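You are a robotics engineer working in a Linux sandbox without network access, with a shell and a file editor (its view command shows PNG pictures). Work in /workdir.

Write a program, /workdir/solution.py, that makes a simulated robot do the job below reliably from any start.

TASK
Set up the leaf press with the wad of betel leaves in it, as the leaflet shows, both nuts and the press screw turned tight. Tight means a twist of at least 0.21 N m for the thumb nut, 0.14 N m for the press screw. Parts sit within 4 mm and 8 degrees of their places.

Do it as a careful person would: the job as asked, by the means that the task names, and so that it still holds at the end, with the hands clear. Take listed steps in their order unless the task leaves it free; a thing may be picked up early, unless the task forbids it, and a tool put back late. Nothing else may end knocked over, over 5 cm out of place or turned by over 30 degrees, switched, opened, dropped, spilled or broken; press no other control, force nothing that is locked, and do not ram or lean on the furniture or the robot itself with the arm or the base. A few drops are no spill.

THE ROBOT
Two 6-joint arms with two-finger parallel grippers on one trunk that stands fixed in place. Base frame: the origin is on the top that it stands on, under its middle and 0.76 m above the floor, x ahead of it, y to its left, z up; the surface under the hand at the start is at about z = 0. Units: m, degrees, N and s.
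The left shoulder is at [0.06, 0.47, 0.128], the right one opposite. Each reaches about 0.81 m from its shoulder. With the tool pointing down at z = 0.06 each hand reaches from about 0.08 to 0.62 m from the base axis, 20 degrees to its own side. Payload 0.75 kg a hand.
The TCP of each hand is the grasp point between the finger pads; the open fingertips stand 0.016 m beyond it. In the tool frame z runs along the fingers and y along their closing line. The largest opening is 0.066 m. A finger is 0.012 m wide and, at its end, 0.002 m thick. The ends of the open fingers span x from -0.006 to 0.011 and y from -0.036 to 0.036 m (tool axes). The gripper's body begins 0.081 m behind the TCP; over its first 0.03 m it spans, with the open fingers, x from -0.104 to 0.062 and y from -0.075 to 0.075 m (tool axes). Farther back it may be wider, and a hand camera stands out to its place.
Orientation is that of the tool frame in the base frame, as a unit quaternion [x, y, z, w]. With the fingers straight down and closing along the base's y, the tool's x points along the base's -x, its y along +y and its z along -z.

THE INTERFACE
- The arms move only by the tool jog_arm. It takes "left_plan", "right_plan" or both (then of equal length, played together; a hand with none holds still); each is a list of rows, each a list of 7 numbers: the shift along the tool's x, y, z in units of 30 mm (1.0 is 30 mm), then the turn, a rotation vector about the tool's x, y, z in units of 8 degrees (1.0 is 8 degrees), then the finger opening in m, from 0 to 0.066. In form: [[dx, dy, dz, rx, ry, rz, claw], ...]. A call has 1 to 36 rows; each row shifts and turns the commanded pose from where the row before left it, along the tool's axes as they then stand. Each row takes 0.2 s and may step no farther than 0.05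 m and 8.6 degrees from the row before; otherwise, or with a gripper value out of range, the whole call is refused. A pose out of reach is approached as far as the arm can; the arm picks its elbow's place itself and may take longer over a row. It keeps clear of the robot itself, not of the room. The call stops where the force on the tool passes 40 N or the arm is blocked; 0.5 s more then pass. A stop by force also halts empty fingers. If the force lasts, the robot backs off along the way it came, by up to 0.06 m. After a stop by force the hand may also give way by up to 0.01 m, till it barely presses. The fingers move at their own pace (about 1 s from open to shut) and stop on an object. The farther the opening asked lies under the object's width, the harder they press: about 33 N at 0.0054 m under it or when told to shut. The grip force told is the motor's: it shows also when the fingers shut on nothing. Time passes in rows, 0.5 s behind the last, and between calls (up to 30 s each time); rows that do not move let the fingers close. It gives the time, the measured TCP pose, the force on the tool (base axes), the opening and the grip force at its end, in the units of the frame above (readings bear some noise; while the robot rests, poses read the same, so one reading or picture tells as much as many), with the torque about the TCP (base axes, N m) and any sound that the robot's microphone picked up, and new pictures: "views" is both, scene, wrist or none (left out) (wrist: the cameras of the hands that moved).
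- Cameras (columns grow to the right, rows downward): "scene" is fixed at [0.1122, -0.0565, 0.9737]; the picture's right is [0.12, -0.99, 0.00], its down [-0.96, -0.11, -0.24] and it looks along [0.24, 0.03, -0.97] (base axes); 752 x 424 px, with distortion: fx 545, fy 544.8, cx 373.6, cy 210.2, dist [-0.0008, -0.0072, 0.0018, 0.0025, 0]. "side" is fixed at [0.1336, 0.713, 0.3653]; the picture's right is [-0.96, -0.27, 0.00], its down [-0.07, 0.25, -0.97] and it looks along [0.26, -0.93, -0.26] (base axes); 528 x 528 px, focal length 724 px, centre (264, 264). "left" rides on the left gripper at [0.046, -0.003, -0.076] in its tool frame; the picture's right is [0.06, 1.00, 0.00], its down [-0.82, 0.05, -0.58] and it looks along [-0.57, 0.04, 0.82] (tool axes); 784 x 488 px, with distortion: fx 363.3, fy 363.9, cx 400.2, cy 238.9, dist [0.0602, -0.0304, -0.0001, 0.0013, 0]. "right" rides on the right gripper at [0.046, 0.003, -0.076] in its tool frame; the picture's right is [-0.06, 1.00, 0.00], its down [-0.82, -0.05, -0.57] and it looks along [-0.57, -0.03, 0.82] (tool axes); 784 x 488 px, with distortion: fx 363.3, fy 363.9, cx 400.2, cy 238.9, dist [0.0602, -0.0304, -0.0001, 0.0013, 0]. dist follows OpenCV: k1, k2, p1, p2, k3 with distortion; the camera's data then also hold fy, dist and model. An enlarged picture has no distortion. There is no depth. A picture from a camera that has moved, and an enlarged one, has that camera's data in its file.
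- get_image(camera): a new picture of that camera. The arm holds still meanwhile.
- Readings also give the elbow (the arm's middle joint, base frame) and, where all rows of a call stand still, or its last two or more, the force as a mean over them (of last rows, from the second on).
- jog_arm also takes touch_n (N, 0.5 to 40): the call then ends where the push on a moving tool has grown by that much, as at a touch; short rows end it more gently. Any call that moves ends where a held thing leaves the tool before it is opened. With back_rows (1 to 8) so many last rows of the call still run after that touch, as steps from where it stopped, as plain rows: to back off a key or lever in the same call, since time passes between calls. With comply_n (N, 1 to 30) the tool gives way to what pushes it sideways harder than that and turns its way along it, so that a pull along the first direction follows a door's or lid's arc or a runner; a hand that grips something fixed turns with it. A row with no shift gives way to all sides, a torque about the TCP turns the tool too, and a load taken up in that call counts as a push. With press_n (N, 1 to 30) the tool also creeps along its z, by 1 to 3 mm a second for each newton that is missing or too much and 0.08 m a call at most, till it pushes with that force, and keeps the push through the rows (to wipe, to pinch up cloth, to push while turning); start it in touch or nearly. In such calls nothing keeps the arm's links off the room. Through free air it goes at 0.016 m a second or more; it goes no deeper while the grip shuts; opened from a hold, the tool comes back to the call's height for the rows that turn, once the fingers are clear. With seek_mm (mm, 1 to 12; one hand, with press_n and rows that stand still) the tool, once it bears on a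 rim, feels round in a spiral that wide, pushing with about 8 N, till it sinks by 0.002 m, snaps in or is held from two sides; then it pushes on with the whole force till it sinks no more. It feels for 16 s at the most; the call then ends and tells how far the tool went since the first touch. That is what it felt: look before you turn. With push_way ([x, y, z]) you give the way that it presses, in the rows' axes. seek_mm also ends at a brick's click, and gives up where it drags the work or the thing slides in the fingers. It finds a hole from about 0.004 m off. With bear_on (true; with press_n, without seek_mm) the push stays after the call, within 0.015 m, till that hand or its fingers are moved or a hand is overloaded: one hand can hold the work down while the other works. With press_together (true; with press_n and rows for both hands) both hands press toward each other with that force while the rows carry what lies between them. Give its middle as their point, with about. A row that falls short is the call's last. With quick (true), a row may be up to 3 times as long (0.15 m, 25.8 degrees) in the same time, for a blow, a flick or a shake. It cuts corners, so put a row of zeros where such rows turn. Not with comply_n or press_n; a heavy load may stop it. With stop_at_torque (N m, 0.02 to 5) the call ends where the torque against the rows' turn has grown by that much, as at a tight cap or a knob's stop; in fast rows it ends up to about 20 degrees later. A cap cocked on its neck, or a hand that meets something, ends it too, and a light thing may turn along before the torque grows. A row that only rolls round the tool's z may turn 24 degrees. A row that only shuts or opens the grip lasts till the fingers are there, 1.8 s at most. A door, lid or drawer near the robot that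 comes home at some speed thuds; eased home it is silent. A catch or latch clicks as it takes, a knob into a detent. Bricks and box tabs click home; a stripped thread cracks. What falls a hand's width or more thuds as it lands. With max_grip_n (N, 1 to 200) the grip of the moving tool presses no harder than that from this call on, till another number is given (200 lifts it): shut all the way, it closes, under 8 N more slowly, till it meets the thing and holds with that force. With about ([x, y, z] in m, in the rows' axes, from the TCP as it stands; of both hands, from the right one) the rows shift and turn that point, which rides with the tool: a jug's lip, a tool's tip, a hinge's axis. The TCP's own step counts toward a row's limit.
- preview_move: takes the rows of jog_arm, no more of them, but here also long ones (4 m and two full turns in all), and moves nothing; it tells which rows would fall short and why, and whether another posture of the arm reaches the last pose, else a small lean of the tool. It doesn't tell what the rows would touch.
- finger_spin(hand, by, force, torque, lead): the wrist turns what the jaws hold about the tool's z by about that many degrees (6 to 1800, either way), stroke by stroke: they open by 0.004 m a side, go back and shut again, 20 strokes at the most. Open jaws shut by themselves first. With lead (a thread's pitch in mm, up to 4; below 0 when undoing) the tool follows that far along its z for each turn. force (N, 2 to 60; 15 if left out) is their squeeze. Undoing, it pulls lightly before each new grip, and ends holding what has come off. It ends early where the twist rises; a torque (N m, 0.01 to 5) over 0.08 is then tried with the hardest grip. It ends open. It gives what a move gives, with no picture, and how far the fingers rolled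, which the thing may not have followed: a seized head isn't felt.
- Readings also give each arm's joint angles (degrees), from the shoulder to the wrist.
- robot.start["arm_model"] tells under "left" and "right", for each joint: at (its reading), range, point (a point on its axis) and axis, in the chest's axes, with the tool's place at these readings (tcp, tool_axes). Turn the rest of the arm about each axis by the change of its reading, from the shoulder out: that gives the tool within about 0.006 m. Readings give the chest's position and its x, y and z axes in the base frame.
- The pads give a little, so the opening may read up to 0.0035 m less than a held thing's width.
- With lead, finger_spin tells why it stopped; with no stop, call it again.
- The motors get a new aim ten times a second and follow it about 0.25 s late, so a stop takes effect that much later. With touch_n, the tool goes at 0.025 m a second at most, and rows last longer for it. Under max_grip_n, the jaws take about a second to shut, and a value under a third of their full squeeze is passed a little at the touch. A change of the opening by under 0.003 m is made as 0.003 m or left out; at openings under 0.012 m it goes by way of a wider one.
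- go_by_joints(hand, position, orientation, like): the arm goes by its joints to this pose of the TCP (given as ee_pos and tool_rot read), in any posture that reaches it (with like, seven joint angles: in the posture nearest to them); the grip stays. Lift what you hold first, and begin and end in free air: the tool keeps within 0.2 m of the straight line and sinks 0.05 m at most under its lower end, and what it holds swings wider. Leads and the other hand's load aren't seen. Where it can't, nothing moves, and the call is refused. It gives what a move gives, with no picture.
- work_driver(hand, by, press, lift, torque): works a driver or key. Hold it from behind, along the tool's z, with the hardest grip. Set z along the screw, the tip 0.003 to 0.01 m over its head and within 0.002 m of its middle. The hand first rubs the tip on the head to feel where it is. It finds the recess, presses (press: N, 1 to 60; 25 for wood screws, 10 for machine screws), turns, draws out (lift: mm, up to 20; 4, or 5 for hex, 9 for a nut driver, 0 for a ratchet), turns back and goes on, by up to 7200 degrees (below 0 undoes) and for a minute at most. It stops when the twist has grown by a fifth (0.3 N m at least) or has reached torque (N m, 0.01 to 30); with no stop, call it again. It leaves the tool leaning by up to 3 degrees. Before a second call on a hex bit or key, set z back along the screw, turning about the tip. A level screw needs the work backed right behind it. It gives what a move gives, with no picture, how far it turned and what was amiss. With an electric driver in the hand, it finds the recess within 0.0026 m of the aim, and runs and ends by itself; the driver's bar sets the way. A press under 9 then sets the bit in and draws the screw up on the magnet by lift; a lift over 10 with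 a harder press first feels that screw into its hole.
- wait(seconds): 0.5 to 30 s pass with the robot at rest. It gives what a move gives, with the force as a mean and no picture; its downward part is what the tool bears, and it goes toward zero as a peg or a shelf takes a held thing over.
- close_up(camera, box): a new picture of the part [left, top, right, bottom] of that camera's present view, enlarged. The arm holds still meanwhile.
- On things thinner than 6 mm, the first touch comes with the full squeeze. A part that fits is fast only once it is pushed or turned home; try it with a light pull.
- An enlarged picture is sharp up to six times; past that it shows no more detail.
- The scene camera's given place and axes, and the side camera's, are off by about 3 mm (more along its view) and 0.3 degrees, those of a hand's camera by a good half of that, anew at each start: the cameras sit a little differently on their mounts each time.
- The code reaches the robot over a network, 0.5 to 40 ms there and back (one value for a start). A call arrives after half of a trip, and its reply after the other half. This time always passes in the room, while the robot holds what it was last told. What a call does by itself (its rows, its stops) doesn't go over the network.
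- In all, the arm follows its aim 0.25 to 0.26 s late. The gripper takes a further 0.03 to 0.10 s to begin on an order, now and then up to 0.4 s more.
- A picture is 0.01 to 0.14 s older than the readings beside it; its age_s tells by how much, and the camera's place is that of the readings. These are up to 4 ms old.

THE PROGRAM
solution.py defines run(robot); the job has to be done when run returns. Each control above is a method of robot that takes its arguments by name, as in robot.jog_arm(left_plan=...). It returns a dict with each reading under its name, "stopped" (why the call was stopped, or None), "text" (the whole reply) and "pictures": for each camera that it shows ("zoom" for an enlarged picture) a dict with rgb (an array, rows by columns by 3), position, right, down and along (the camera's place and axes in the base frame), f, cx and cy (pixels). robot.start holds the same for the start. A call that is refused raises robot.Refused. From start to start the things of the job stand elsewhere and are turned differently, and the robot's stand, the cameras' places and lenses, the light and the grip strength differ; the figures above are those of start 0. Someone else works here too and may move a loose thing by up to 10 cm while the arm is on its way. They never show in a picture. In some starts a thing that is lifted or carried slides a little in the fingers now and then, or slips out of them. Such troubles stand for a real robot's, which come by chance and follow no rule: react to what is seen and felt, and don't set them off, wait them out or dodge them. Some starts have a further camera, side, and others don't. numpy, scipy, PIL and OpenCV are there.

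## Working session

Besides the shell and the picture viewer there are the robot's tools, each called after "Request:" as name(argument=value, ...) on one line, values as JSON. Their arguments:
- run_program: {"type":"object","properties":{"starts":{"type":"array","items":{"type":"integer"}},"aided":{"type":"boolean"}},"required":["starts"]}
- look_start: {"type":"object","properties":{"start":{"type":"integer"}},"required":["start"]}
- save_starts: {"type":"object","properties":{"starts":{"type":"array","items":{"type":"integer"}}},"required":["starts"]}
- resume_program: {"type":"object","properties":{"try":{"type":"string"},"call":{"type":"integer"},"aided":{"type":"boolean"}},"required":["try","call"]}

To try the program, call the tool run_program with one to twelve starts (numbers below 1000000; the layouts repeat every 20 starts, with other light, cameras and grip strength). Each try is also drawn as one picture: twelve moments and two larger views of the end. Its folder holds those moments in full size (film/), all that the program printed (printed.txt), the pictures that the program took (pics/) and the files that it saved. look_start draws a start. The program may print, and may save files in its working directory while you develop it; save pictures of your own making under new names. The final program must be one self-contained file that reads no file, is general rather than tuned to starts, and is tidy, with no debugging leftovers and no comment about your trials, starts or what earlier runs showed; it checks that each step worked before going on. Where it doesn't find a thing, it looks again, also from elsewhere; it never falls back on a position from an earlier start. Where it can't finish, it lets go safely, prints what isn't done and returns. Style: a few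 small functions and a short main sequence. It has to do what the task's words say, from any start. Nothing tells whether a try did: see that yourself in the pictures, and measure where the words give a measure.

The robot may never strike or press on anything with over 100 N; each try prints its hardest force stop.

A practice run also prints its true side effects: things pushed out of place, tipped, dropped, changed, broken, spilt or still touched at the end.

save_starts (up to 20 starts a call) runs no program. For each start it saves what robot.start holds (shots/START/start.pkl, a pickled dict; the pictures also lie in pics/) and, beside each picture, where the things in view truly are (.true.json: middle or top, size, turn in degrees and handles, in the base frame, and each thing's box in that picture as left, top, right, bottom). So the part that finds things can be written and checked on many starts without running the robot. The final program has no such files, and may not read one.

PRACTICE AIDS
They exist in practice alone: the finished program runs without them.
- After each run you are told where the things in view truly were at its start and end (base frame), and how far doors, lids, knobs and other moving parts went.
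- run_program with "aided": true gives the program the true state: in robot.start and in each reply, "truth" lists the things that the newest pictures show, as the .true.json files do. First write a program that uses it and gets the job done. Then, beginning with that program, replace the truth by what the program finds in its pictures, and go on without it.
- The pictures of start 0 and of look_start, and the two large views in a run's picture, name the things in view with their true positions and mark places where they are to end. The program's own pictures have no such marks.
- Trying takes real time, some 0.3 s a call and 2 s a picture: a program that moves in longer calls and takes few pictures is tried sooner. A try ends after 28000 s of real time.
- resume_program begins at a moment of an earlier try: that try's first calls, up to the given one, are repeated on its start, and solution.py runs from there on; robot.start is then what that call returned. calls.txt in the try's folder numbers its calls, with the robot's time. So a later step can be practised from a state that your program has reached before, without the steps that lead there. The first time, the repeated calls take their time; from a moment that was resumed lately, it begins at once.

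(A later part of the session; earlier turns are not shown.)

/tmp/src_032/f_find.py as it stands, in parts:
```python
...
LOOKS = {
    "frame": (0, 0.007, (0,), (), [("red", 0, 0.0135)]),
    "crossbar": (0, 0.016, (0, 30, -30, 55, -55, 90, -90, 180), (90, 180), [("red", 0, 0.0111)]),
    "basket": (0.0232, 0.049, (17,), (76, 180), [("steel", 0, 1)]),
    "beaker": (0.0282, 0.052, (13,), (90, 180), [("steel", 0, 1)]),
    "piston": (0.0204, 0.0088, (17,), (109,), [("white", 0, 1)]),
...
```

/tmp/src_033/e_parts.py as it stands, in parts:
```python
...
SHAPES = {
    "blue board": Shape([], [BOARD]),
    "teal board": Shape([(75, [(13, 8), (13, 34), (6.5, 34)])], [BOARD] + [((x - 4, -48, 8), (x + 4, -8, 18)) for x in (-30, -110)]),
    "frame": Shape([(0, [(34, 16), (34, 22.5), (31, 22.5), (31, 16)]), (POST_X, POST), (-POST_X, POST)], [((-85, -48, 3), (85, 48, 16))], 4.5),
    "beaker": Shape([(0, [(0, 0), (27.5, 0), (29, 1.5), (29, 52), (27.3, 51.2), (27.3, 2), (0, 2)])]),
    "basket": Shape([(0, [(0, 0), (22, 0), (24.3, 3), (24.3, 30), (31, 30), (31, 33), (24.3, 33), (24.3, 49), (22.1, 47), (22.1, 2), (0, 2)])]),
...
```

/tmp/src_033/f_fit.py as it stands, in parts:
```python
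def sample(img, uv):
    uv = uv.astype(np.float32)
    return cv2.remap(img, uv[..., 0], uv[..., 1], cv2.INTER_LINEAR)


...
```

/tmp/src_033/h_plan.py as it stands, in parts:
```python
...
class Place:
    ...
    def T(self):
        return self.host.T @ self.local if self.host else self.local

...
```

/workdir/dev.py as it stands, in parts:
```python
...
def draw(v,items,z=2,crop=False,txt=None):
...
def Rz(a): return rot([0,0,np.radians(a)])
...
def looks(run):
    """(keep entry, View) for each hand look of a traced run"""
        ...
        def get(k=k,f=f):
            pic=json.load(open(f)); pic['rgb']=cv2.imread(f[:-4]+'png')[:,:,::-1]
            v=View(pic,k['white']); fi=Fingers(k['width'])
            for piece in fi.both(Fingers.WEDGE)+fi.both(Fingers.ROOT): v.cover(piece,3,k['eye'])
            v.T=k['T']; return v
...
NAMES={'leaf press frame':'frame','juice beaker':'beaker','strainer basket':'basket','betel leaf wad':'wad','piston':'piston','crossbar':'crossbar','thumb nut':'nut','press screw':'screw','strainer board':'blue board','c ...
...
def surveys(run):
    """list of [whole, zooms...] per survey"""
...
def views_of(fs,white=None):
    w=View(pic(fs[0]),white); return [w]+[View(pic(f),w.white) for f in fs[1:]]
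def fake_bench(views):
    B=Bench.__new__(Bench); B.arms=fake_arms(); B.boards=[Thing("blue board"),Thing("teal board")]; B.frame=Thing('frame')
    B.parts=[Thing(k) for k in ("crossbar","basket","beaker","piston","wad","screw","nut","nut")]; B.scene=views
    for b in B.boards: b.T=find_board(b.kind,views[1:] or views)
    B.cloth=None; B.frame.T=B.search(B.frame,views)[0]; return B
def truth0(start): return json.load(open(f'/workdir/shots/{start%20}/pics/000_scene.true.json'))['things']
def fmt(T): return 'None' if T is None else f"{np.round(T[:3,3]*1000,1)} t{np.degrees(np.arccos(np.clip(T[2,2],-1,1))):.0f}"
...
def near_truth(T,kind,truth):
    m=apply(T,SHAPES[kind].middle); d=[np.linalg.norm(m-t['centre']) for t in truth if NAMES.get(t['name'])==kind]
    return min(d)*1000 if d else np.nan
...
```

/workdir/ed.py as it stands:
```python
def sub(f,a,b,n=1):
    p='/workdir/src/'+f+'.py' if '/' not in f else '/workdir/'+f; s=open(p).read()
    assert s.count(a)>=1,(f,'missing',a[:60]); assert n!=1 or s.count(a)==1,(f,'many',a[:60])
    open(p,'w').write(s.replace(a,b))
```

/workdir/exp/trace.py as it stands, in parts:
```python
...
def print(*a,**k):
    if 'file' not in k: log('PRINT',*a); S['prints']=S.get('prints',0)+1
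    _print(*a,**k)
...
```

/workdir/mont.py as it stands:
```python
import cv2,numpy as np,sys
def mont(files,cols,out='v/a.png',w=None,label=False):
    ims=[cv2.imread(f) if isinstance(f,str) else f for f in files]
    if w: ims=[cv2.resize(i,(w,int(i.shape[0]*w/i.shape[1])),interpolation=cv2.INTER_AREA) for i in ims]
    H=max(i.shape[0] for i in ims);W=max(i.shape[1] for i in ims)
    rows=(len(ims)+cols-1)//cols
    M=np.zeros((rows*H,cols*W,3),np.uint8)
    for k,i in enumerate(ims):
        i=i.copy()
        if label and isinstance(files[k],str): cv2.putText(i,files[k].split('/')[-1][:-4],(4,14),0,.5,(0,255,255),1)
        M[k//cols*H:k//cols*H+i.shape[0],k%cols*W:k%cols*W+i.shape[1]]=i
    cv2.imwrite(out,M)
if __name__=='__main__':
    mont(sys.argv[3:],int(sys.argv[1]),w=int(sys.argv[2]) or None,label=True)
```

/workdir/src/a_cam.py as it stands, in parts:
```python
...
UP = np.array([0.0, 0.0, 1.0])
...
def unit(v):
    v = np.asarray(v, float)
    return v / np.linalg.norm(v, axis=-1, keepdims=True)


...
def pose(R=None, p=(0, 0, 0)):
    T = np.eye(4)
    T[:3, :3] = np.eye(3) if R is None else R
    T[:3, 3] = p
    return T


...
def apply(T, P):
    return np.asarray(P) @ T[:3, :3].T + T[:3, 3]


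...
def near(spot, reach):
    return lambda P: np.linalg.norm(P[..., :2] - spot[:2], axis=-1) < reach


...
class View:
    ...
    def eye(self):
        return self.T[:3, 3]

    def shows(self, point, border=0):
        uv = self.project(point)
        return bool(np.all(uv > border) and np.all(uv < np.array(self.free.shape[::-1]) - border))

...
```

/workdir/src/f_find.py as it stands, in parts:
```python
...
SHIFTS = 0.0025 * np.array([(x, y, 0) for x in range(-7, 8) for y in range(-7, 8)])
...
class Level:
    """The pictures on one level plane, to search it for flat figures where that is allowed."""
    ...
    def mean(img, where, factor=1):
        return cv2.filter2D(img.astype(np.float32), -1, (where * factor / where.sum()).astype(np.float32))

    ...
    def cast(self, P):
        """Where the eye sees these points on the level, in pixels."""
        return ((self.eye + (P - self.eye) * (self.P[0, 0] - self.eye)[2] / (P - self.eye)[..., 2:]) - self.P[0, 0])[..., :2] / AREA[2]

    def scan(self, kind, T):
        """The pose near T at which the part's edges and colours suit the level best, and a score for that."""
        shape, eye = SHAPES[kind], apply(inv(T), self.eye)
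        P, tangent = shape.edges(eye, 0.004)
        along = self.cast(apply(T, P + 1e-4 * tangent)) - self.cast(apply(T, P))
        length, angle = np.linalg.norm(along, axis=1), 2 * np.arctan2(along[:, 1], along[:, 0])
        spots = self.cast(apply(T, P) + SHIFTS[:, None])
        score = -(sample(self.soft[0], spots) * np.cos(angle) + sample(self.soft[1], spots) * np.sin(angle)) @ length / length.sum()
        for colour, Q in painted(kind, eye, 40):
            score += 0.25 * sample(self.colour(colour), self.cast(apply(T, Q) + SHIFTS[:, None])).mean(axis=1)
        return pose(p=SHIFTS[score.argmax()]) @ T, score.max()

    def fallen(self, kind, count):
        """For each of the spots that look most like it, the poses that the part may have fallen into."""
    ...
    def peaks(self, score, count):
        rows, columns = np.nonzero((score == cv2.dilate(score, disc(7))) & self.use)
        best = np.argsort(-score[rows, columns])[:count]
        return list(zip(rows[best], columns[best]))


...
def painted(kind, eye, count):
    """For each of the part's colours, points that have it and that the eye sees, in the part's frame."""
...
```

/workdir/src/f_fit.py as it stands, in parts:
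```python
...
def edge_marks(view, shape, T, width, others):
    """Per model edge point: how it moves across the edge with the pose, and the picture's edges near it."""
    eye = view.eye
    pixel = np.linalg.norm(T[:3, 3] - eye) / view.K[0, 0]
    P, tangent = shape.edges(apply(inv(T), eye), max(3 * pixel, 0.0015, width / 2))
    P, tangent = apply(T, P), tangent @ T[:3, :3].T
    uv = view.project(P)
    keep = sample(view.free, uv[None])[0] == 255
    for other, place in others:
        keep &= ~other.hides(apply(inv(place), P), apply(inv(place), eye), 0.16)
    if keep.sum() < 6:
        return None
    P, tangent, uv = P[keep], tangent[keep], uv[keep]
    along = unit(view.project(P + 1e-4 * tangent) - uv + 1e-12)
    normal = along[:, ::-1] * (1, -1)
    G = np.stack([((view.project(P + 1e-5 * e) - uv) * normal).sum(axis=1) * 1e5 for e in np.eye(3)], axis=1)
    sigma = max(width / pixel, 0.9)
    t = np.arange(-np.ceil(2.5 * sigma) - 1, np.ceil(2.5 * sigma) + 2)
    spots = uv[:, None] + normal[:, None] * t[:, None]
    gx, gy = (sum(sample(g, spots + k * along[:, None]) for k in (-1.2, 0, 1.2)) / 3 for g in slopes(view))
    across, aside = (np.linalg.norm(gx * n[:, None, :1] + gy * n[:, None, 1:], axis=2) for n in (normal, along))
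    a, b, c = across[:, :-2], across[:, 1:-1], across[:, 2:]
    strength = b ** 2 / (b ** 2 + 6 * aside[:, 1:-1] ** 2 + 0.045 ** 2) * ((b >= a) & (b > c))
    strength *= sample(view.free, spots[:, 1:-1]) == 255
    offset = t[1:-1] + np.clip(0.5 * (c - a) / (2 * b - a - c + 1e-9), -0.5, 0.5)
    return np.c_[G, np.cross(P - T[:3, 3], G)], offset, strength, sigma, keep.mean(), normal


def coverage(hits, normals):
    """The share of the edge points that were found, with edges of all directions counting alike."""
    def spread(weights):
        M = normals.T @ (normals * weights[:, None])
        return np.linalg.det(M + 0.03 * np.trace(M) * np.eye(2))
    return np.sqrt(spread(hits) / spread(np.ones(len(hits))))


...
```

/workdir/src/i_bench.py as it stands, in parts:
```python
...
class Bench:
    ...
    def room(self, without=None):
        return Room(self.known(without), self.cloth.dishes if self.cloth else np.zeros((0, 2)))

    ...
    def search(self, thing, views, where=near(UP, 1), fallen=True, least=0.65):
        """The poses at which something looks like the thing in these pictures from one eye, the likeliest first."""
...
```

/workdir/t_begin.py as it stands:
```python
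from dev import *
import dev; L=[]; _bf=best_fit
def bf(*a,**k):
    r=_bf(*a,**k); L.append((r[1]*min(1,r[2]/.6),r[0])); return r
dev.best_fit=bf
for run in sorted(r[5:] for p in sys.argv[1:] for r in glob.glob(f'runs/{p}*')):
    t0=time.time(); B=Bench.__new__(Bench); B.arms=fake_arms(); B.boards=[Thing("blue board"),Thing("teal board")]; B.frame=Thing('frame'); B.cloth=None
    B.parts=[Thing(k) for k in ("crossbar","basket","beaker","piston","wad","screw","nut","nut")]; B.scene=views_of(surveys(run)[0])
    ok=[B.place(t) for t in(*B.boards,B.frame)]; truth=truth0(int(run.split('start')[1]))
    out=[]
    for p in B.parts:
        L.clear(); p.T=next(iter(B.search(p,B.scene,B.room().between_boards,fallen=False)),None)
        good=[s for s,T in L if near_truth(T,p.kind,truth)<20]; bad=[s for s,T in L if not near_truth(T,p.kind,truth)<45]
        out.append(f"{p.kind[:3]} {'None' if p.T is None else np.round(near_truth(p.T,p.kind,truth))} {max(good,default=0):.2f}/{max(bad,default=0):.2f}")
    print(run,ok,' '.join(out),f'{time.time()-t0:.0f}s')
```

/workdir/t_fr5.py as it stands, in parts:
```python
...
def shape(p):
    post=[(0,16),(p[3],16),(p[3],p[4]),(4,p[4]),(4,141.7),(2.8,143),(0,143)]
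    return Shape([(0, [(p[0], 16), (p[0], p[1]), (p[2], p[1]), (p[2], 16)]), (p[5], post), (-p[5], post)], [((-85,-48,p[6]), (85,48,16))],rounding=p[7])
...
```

```bash
cd /workdir && cat > t_scan.py <<'EOF'
# shows the scan's groups in the hand views of one inspection: t_scan.py RUN call kind x y
from dev import *
run,call,kind=sys.argv[1],int(sys.argv[2]),sys.argv[3]
L={k['call']:(k,g) for k,g in looks(run)}; ims=[]
for c in (call-2,call):
    k,g=L[c]; v=g(); tr=[t for t in k['truth'] if NAMES.get(t['name'])==kind]; print([(np.round(t['centre'],3),t['yaw'],t.get('tilt')) for t in tr])
    spot=v.eye-v.T[:3,2]*(v.eye[2]-.03)/v.T[2,2]
    lv=Level([v],LOOKS[kind][1]+.006,near(spot,.07)); R=[]; sc=lv.scan
    lv.scan=lambda *a:(R.append(sc(*a)),R[-1])[1]
    G=lv.fallen(kind,3); S={id(T):s for T,s in R}
    ims.append(draw(v,[],z=1)[:, 148:636]); 
    for g_ in G: ims.append(draw(v,[(SHAPES[kind],g_[0])],z=3,crop=488,txt=f"{S[id(g_[0])]:.2f} {fmt(g_[0])}"))
mont([cv2.resize(i,(400,400)) for i in ims],4)
EOF
./py t_scan.py 025_start26 629 screw; cp v/a.png v/b.png; ./py t_scan.py 032_start49 238 nut
```

```text
[(array([ 0.45, -0.09,  0.03]), -94.0, 92)]
[(array([ 0.45, -0.09,  0.03]), -94.0, 92)]
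[(array([ 0.32, -0.31,  0.01]), -173.0, 0), (array([ 0.24, -0.22,  0.01]), 8.0, 90)]
[(array([ 0.32, -0.31,  0.01]), -173.0, 0), (array([ 0.24, -0.22,  0.01]), 8.0, 90)]
```

View /workdir/v/b.png

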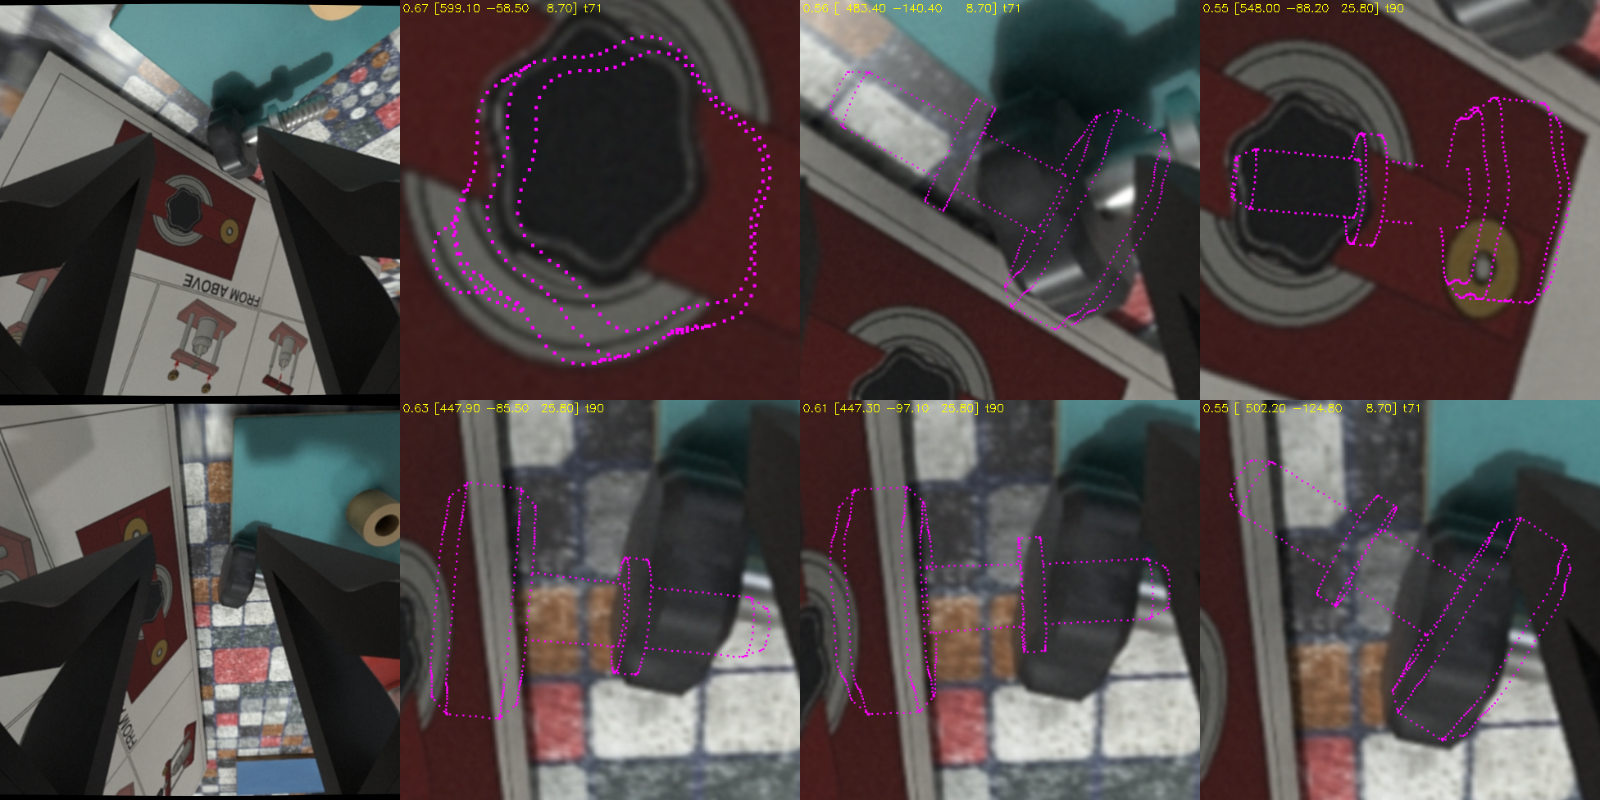

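View /workdir/v/a.png

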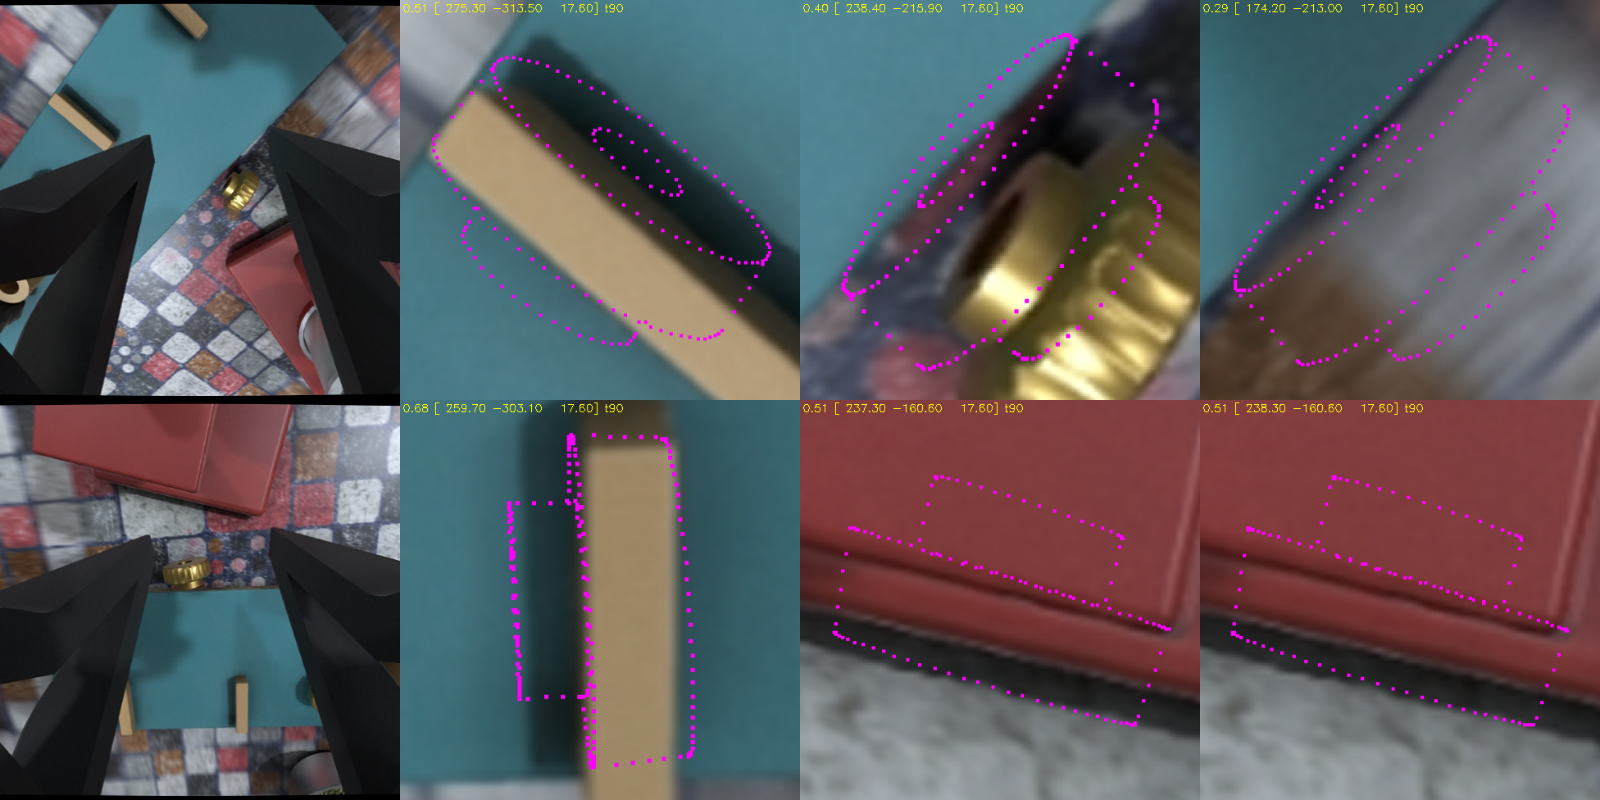

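```bash
cd /workdir && cat > /tmp/e.py <<'EOF'
from ed import sub
sub('f_fit','''keep.mean(), normal


def coverage(hits, normals):
    """The share of the edge points that were found, with edges of all directions counting alike."""
    def spread(weights):
        M = normals.T @ (normals * weights[:, None])
        return np.linalg.det(M + 0.03 * np.trace(M) * np.eye(2))
    return np.sqrt(spread(hits) / spread(np.ones(len(hits))))
''','''keep.mean(), along


def coverage(hits, tangents):
    """The share of the edge points that were found, with edges of all directions counting alike."""
    doubled = (tangents @ (1, 1j)) ** 2
    spread = lambda weights: (weights @ abs(doubled)) ** 2 - 0.9 * abs(weights @ doubled) ** 2
    return np.sqrt(spread(hits) / spread(np.ones(len(tangents))))
''')
s=open('/workdir/src/f_find.py').read()
a=s.index("        along = self.cast(apply(T, P + 1e-4"); b=s.index("        return pose(p=SHIFTS[score")
s=s[:a]+'''        along = unit(self.cast(apply(T, P + 1e-4 * tangent)) - self.cast(apply(T, P)) + 1e-12)
        spots, angle = self.cast(apply(T, P) + SHIFTS[:, None]), 2 * np.arctan2(along[:, 1], along[:, 0])
        hits = np.maximum(0, -sample(self.soft[0], spots) * np.cos(angle) - sample(self.soft[1], spots) * np.sin(angle))
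        shares = [sample(self.colour(colour), self.cast(apply(T, Q) + SHIFTS[:, None])).mean(axis=1) for colour, Q in painted(kind, eye, 40)]
        score = coverage(hits, along) * (0.15 + np.mean(shares, axis=0))
'''+s[b:]
open('/workdir/src/f_find.py','w').write(s)
EOF
./py /tmp/e.py
(FEAT=1 KIND=screw timeout 570 ./py t_insp.py 032_start54:601:610:644:700:622 025_start26:629:698:736 025_start22 025_start20 023_start24:566 > /tmp/i1.txt 2>&1 &
FEAT=1 KIND=nut timeout 570 ./py t_insp.py 032_start49 023_start23:276:326:370:414 > /tmp/i2.txt 2>&1; wait); paste - - < /tmp/i1.txt | cut -c1-130; paste - - < /tmp/i2.txt | cut -c1-130; (./py t_begin.py 023 > /tmp/b1.txt & ./py t_begin.py 032 > /tmp/b2.txt; wait); cat /tmp/b1.txt /tmp/b2.txt
```

```text
54 601 screw TRUE  0.38 rival 0.00 d3 t90/90 guess off 3 15s	    col 0.59 ['0.50/0.98', '0.54/1.00']
54 610 screw TRUE  0.44 rival 0.08 d3 t90/90 guess off 29 16s	    col 0.73 ['0.54/1.00', '0.51/1.00']
54 622 screw FALSE 0.16 rival 0.13 d274 t70/90 guess off 264 16s	    col 0.70 ['0.20/1.00', '0.20/1.00']
54 644 screw TRUE  0.44 rival 0.14 d4 t90/90 guess off 8 16s	    col 0.61 ['0.61/1.00', '0.58/1.00']
54 700 screw TRUE  0.39 rival 0.16 d1 t0/0 guess off 1 17s	    col 0.43 ['0.66/0.93', '0.60/0.90']
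26 629 screw FALSE 0.12 rival 0.20 d52 t83/92 guess off 49 12s	    col 0.37 ['0.16/0.80', '0.24/1.00']
26 698 screw TRUE  0.37 rival 0.00 d0 t93/92 guess off 2 15s	    col 0.77 ['0.40/0.83', '0.46/0.84']
26 736 screw TRUE  0.34 rival 0.19 d0 t0/0 guess off 0 16s	    col 0.52 ['0.43/0.94', '0.55/0.91']
22 607 screw TRUE  0.36 rival 0.00 d1 t90/90 guess off 3 9s	    col 0.67 ['0.50/0.87', '0.42/0.88']
22 645 screw FALSE 0.21 rival 0.16 d197 t99/71 guess off 189 8s	    col 0.79 ['0.22/0.71', '0.24/0.95']
20 592 screw TRUE  0.43 rival 0.00 d2 t90/90 guess off 3 9s	    col 0.70 ['0.58/1.00', '0.49/1.00']
20 627 screw TRUE  0.43 rival 0.25 d0 t0/0 guess off 1 9s	    col 0.49 ['0.67/0.94', '0.62/0.91']
20 730 screw TRUE  0.40 rival 0.19 d0 t1/0 guess off 3 9s	    col 0.48 ['0.59/0.93', '0.60/0.89']
24 566 screw TRUE  0.39 rival 0.00 d1 t90/90 guess off 1 8s	    col 0.79 ['0.47/1.00', '0.43/0.91']
49 238 nut FALSE 0.18 rival 0.16 d5 t17/90 guess off 18 8s	    col 0.40 ['0.30/1.00', '0.28/1.00']
49 250 nut TRUE  0.30 rival 0.21 d2 t89/90 guess off 3 6s	    col 0.60 ['0.43/1.00', '0.41/1.00']
49 254 nut FALSE 0.23 rival 0.14 d9 t93/90 guess off 143 6s	    col 0.58 ['0.33/1.00', '0.17/0.15']
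49 258 nut FALSE 0.05 rival 0.06 d151 t29/90 guess off 147 7s	    col 0.00 ['0.07/1.00', '0.23/1.00']
49 262 nut TRUE  0.23 rival 0.18 d2 t90/90 guess off 49 6s	    col 0.40 ['0.39/0.57', '0.36/0.96']
49 266 nut FALSE 0.07 rival 0.07 d255 t35/90 guess off 253 8s	    col 0.00 ['0.20/1.00', '0.17/1.00']
49 270 nut TRUE  0.33 rival 0.16 d3 t89/90 guess off 52 6s	    col 0.46 ['0.64/1.00', '0.37/1.00']
49 274 nut FALSE 0.08 rival 0.09 d179 t50/0 guess off 174 7s	    col 0.01 ['0.11/0.59', '0.29/1.00']
49 282 nut FALSE 0.09 rival 0.09 d96 t82/90 guess off 97 7s	    col 0.08 ['0.32/1.00', '0.14/1.00']
49 288 nut FALSE 0.07 rival 0.07 d98 t4/0 guess off 63 5s	    col 0.01 ['0.08/0.47', '0.24/1.00']
49 296 nut FALSE 0.09 rival 0.10 d17 t86/90 guess off 54 7s	    col 0.29 ['0.09/0.75', '0.21/1.00']
49 307 nut FALSE 0.08 rival 0.06 d369 t48/90 guess off 325 6s	    col 0.00 ['0.00/0.00', '0.23/1.00']
49 314 nut FALSE 0.09 rival 0.17 d138 t7/90 guess off 100 5s	    col 0.00 ['0.26/1.00', '0.19/0.45']
49 324 nut TRUE  0.19 rival 0.16 d1 t91/90 guess off 84 7s	    col 0.65 ['0.37/0.88', '0.19/1.00']
49 342 nut TRUE  0.32 rival 0.19 d4 t89/90 guess off 7 5s	    col 0.62 ['0.42/1.00', '0.43/1.00']
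49 377 nut TRUE  0.25 rival 0.17 d4 t89/90 guess off 3 8s	    col 0.29 ['0.47/1.00', '0.45/1.00']
23 276 nut TRUE  0.23 rival 0.18 d2 t90/90 guess off 5 5s	    col 0.46 ['0.43/1.00', '0.28/1.00']
23 326 nut TRUE  0.30 rival 0.19 d1 t89/90 guess off 3 7s	    col 0.52 ['0.49/1.00', '0.39/1.00']
23 370 nut TRUE  0.30 rival 0.23 d2 t89/90 guess off 3 7s	    col 0.54 ['0.50/1.00', '0.36/1.00']
23 414 nut TRUE  0.30 rival 0.21 d2 t89/90 guess off 3 5s	    col 0.52 ['0.50/1.00', '0.37/1.00']
023_start21 [True, True, True] cro 9.0 0.65/0.24 bas 9.0 0.66/0.30 bea 14.0 0.61/0.24 pis 10.0 0.65/0.15 wad 9.0 0.40/0.14 scr 13.0 0.28/0.18 nut 10.0 0.66/0.16 nut 12.0 0.52/0.18 39s
023_start23 [True, True, True] cro 5.0 0.67/0.17 bas 6.0 0.61/0.28 bea 5.0 0.61/0.44 pis 9.0 0.63/0.19 wad 6.0 0.31/0.12 scr 187.0 0.00/0.32 nut 4.0 0.46/0.16 nut 6.0 0.44/0.16 35s
023_start24 [True, True, True] cro 3.0 0.61/0.28 bas 5.0 0.66/0.25 bea 7.0 0.59/0.39 pis 6.0 0.58/0.22 wad 4.0 0.24/0.11 scr 5.0 0.46/0.14 nut 6.0 0.68/0.14 nut 4.0 0.47/0.14 36s
023_start25 [True, True, True] cro 9.0 0.70/0.17 bas 10.0 0.78/0.20 bea 6.0 0.55/0.24 pis 11.0 0.55/0.20 wad 11.0 0.34/0.14 scr 9.0 0.41/0.19 nut 9.0 0.77/0.10 nut 9.0 0.76/0.10 37s
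023_start27 [True, True, True] cro 7.0 0.65/0.26 bas 9.0 0.68/0.22 bea 8.0 0.54/0.31 pis 9.0 0.56/0.21 wad 9.0 0.39/0.14 scr 6.0 0.42/0.19 nut 8.0 0.82/0.10 nut 10.0 0.75/0.12 36s
023_start28 [True, True, True] cro 5.0 0.61/0.20 bas 9.0 0.68/0.27 bea 10.0 0.60/0.44 pis 8.0 0.55/0.19 wad 4.0 0.22/0.11 scr 5.0 0.44/0.22 nut 3.0 0.59/0.10 nut 6.0 0.57/0.12 37s
032_start49 [True, True, True] cro 11.0 0.62/0.27 bas 8.0 0.52/0.29 bea 10.0 0.55/0.31 pis 11.0 0.59/0.22 wad 9.0 0.18/0.11 scr 11.0 0.36/0.23 nut 9.0 0.62/0.09 nut 10.0 0.61/0.11 37s
032_start50 [True, True, True] cro 5.0 0.69/0.25 bas 6.0 0.71/0.31 bea 4.0 0.67/0.45 pis 9.0 0.61/0.23 wad 5.0 0.19/0.11 scr 472.0 0.00/0.19 nut 7.0 0.71/0.10 nut 4.0 0.62/0.10 34s
032_start51 [True, True, True] cro 5.0 0.74/0.16 bas 6.0 0.66/0.16 bea 7.0 0.47/0.30 pis 6.0 0.55/0.21 wad 4.0 0.50/0.15 scr 5.0 0.41/0.24 nut 4.0 0.70/0.13 nut 4.0 0.67/0.13 37s
032_start52 [True, True, True] cro 7.0 0.69/0.42 bas 8.0 0.71/0.21 bea 9.0 0.57/0.34 pis 8.0 0.53/0.16 wad 8.0 0.39/0.13 scr 6.0 0.44/0.21 nut 6.0 0.52/0.10 nut 8.0 0.45/0.11 35s
032_start54 [True, True, True] cro 1.0 0.73/0.18 bas 6.0 0.67/0.32 bea 4.0 0.57/0.28 pis 6.0 0.62/0.21 wad 4.0 0.43/0.13 scr 15.0 0.32/0.19 nut 4.0 0.77/0.11 nut 2.0 0.65/0.11 36s
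032_start57 [True, True, True] cro 1.0 0.58/0.23 bas 5.0 0.57/0.24 bea 9.0 0.58/0.37 pis 7.0 0.61/0.12 wad 3.0 0.38/0.10 scr 2.0 0.50/0.22 nut 5.0 0.60/0.10 nut 1.0 0.47/0.12 37s
```

```bash
cd /workdir && cat > t_scan2.py <<'EOF'
# shows the scan's groups for the screw in first surveys
from dev import *
ims=[]; kind='screw'
for run in sys.argv[1:]:
    V=views_of(surveys(run)[0]); B=fake_bench(V); tr=[t for t in truth0(int(run.split('start')[1])) if t['name']=='press screw'][0]
    lv=Level(V,.022,B.room().between_boards); R=[]; sc=lv.scan
    lv.scan=lambda *a:(R.append(sc(*a)),R[-1])[1]
    G=lv.fallen(kind,4); S={id(T):s for T,s in R}
    best=max([r for r in R if np.linalg.norm(apply(r[0],SHAPES[kind].middle)-tr['centre'])<.03],key=lambda r:r[1],default=None)
    print(run,tr['centre'],tr.get('tilt'),[f"{S[id(g[0])]:.2f}/{near_truth(g[0],kind,[tr]):.0f}" for g in G],best and best[1])
    def show(T,txt):
        m=apply(T,SHAPES[kind].middle); v=[v for b in (120,60,20,0) for v in V[1:]+V[:1] if v.shows(m,b)][0]
        return draw(v,[(SHAPES[kind],T)],z=3,crop=300,txt=txt)
    ims+=[show(g[0],f"{run[-2:]} {S[id(g[0])]:.2f}") for g in G]
    ims.append(show(best[0] if best else pose(p=np.array(tr['centre'])-UP*.03),'near truth'))
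    m=lv.P[...,:2]-tr['centre'][:2]; r,c=np.unravel_index(np.linalg.norm(m,axis=2).argmin(),m.shape[:2])
    ims.append(cv2.resize(cv2.getRectSubPix((np.dstack([lv.colour('black')]*3)*255).astype(np.uint8),(150,150),(float(c),float(r))),(300,300)))
mont(ims,6)
EOF
./py t_scan2.py 023_start23 032_start50 023_start21 032_start54
```

```text
023_start23 [0.351, -0.145, 0.029] 90 ['0.29/241', '0.28/219', '0.26/362', '0.26/361'] 0.2556804245870103
032_start50 [0.409, -0.107, 0.029] 90 ['0.29/478', '0.29/511', '0.29/372', '0.28/372'] 0.26282971698615315
023_start21 [0.318, -0.087, 0.02] 85 ['0.29/34', '0.29/34', '0.28/136', '0.24/122'] 0.24736349218653841
032_start54 [0.434, -0.195, 0.029] 90 ['0.32/12', '0.27/485', '0.25/72', '0.24/308'] 0.3170783715502419
```

View /workdir/v/a.png

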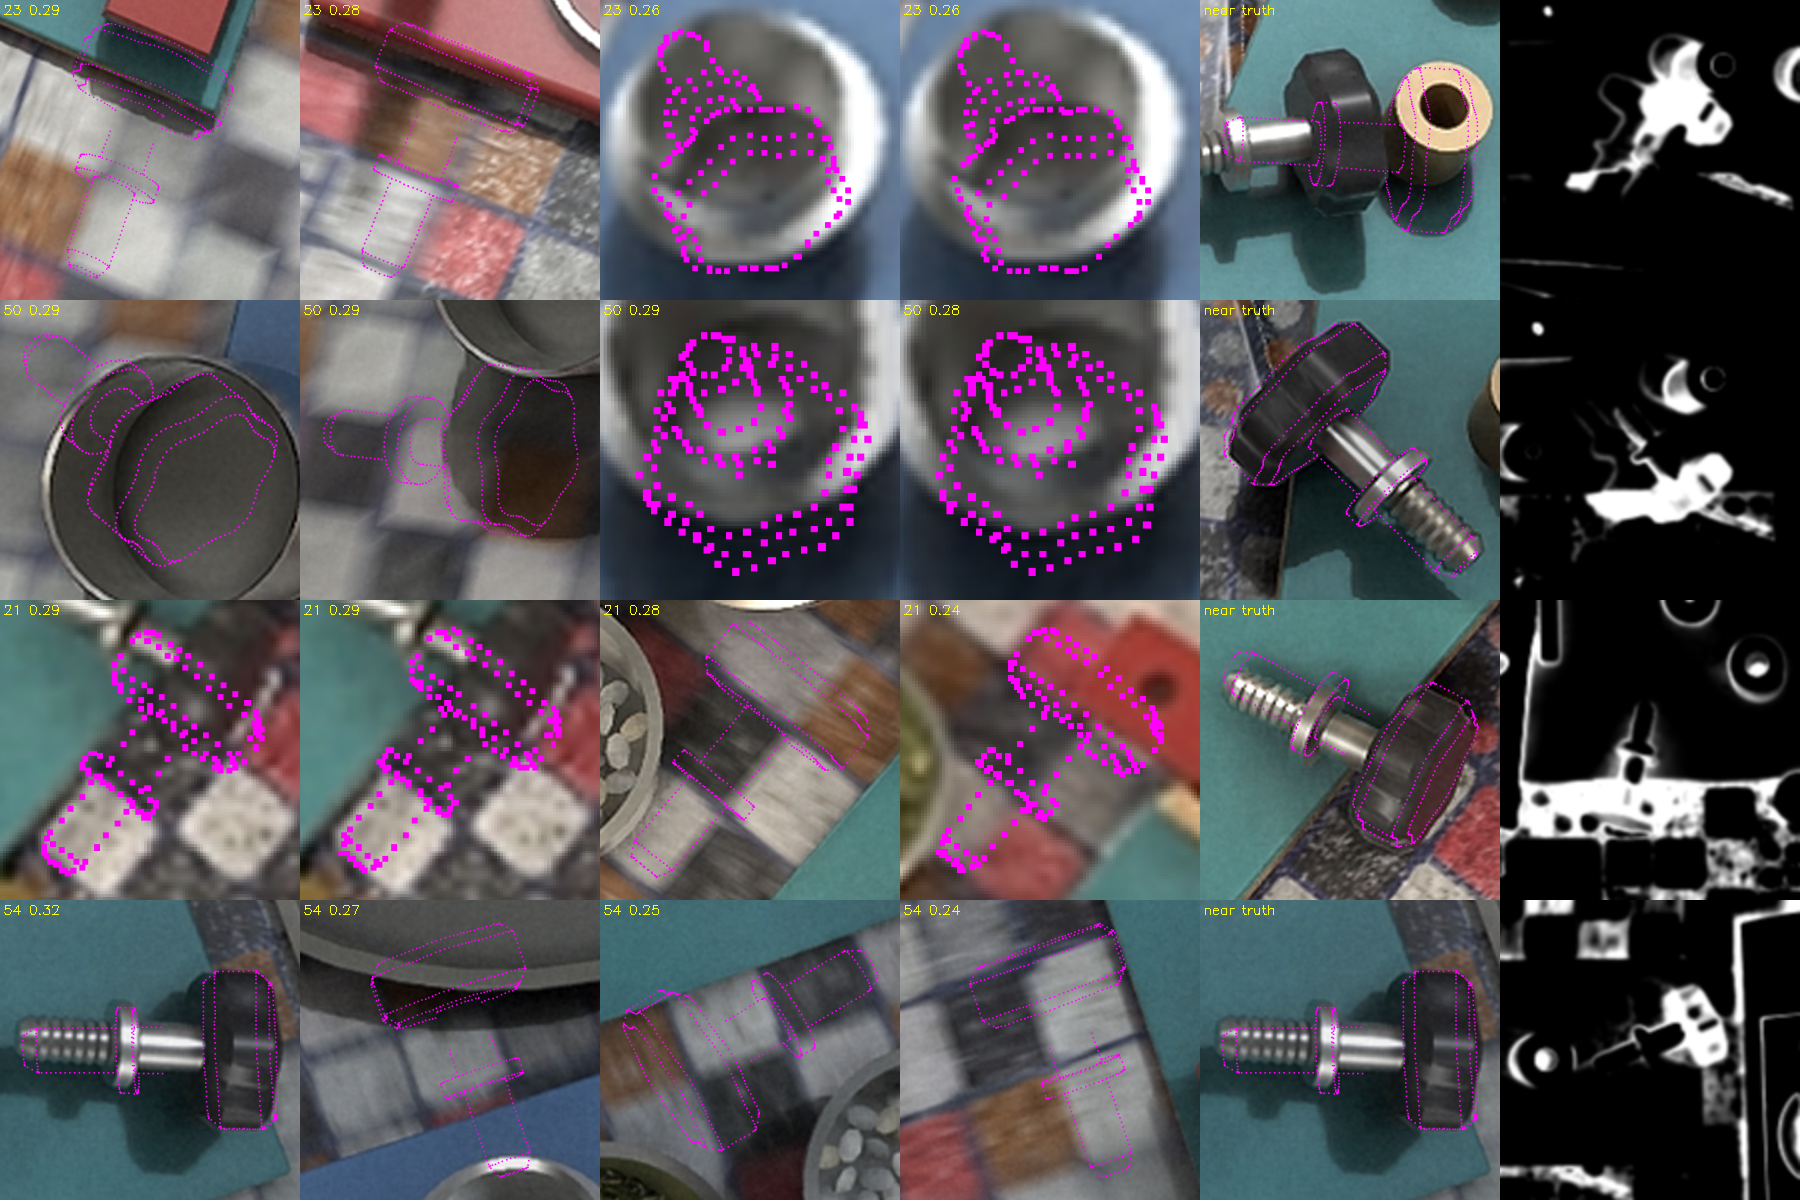

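```bash
cd /workdir && cat > /tmp/e.py <<'EOF'
from ed import sub
sub('f_find','''        groups = []
        for at in self.peaks(blobs, 4 + 2 * count):
''','''        for at in self.peaks(blobs, count):
''')
sub('f_find','''            groups.append(sorted((self.scan(kind, T) for T in tries), key=lambda result: -result[1])[:4])
        return [[T for T, _ in group] for group in sorted(groups, key=lambda group: -group[0][1])[:count]]
''','''            yield [T for T, _ in sorted((self.scan(kind, T) for T in tries), key=lambda result: -result[1])[:8]]
''')
sub('f_find','''"""For each of the spots that look most like it, the poses that the part may have fallen into."""''','''"""For each of the spots that have most of its colour, the poses that the part may have fallen into."""''')
sub('f_find','''        return level.fallen(kind, count)
''','''        return list(level.fallen(kind, 1 + 2 * count))
''')
sub('f_find','''(level.fallen(kind, count) if fallen else [])''','''list(level.fallen(kind, fallen * (1 + 2 * count)))''')
EOF
./py /tmp/e.py
cat > t_scr2.py <<'EOF'
# the screw's search in the first survey (and later ones: RUN:i)
from dev import *
import dev; L=[]; _bf=best_fit
def bf(*a,**k):
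    r=_bf(*a,**k); L.append((r[1]*min(1,r[2]/.6),r[0])); return r
dev.best_fit=bf
for run in sorted(r[5:] for p in sys.argv[1:] for r in glob.glob(f'runs/{p}*')):
    V=views_of(surveys(run)[0]); B=fake_bench(V); truth=truth0(int(run.split('start')[1])); t0=time.time()
    for p in B.parts:
        if p.kind not in('screw','nut'):
            t=[t for t in truth if NAMES.get(t['name'])==p.kind][0]; p.T=pose(Rz(t['yaw']),np.array(t['centre'])-p.shape.middle)
    p=B.parts[5]; L.clear(); T=next(iter(B.search(p,V,B.room().between_boards,fallen=False)),None)
    print(run,T is not None and round(near_truth(T,'screw',truth)),' '.join(f"{s:.2f}/{near_truth(T,'screw',truth):.0f}" for s,T in L),f'{time.time()-t0:.0f}s',flush=True)
EOF
(./py t_scr2.py 023 025_start2 > /tmp/b1.txt & ./py t_scr2.py 032 025_start3 > /tmp/b2.txt; wait); cat /tmp/b1.txt /tmp/b2.txt
```

```text
023_start21 13 0.17/120 0.26/13 0.28/13 0.14/412 0.13/435 0.22/123 0.17/172 0.18/136 0.18/121 17s
023_start23 3 0.39/3 0.14/401 0.18/352 0.14/399 0.16/436 0.22/229 0.15/321 0.16/295 0.18/232 17s
023_start24 5 0.46/5 0.13/340 0.18/440 0.13/503 0.15/516 0.15/429 0.17/440 0.14/443 0.18/317 18s
023_start25 9 0.41/9 0.14/457 0.16/485 0.16/150 0.18/501 0.19/131 0.16/456 0.19/371 0.19/299 18s
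023_start27 5 0.42/5 0.19/533 0.13/507 0.15/538 0.17/508 0.16/110 0.19/319 0.19/390 0.21/317 17s
023_start28 5 0.44/5 0.18/423 0.13/376 0.14/308 0.16/117 0.20/425 0.21/218 0.14/400 0.15/423 18s
025_start20 10 0.44/10 0.17/389 0.18/97 0.16/323 0.16/155 0.29/333 0.16/173 0.19/407 0.15/448 17s
025_start22 7 0.18/382 0.46/7 0.19/382 0.13/425 0.22/339 0.16/459 0.15/267 0.19/377 0.20/338 17s
025_start26 4 0.17/479 0.45/4 0.12/432 0.16/365 0.14/455 0.17/379 0.12/463 0.11/492 0.23/353 18s
025_start33 8 0.33/8 0.21/163 0.17/130 0.18/115 0.16/232 0.21/112 0.18/222 0.14/251 0.20/42 18s
025_start36 5 0.58/5 0.16/182 0.17/203 0.16/291 0.18/198 0.13/325 0.20/309 0.19/114 0.18/234 16s
025_start37 7 0.14/113 0.42/7 0.19/348 0.19/389 0.14/126 0.15/122 0.17/218 0.17/420 0.15/212 19s
032_start49 11 0.13/514 0.17/107 0.20/142 0.36/11 0.15/521 0.23/359 0.18/125 0.21/379 0.22/323 17s
032_start50 16 0.19/472 0.41/16 0.19/474 0.20/104 0.18/148 0.17/438 0.15/245 0.15/104 0.20/362 17s
032_start51 5 0.17/477 0.17/83 0.41/5 0.21/79 0.24/226 0.19/130 0.16/177 0.17/479 0.20/98 18s
032_start52 6 0.22/306 0.44/6 0.16/445 0.16/396 0.15/447 0.21/291 0.18/407 0.23/319 0.11/482 17s
032_start54 15 0.14/484 0.16/149 0.32/15 0.14/502 0.24/320 0.17/347 0.17/106 0.17/309 0.13/478 17s
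032_start57 2 0.13/372 0.50/2 0.20/225 0.15/405 0.19/225 0.17/383 0.21/288 0.16/220 0.15/146 17s
```

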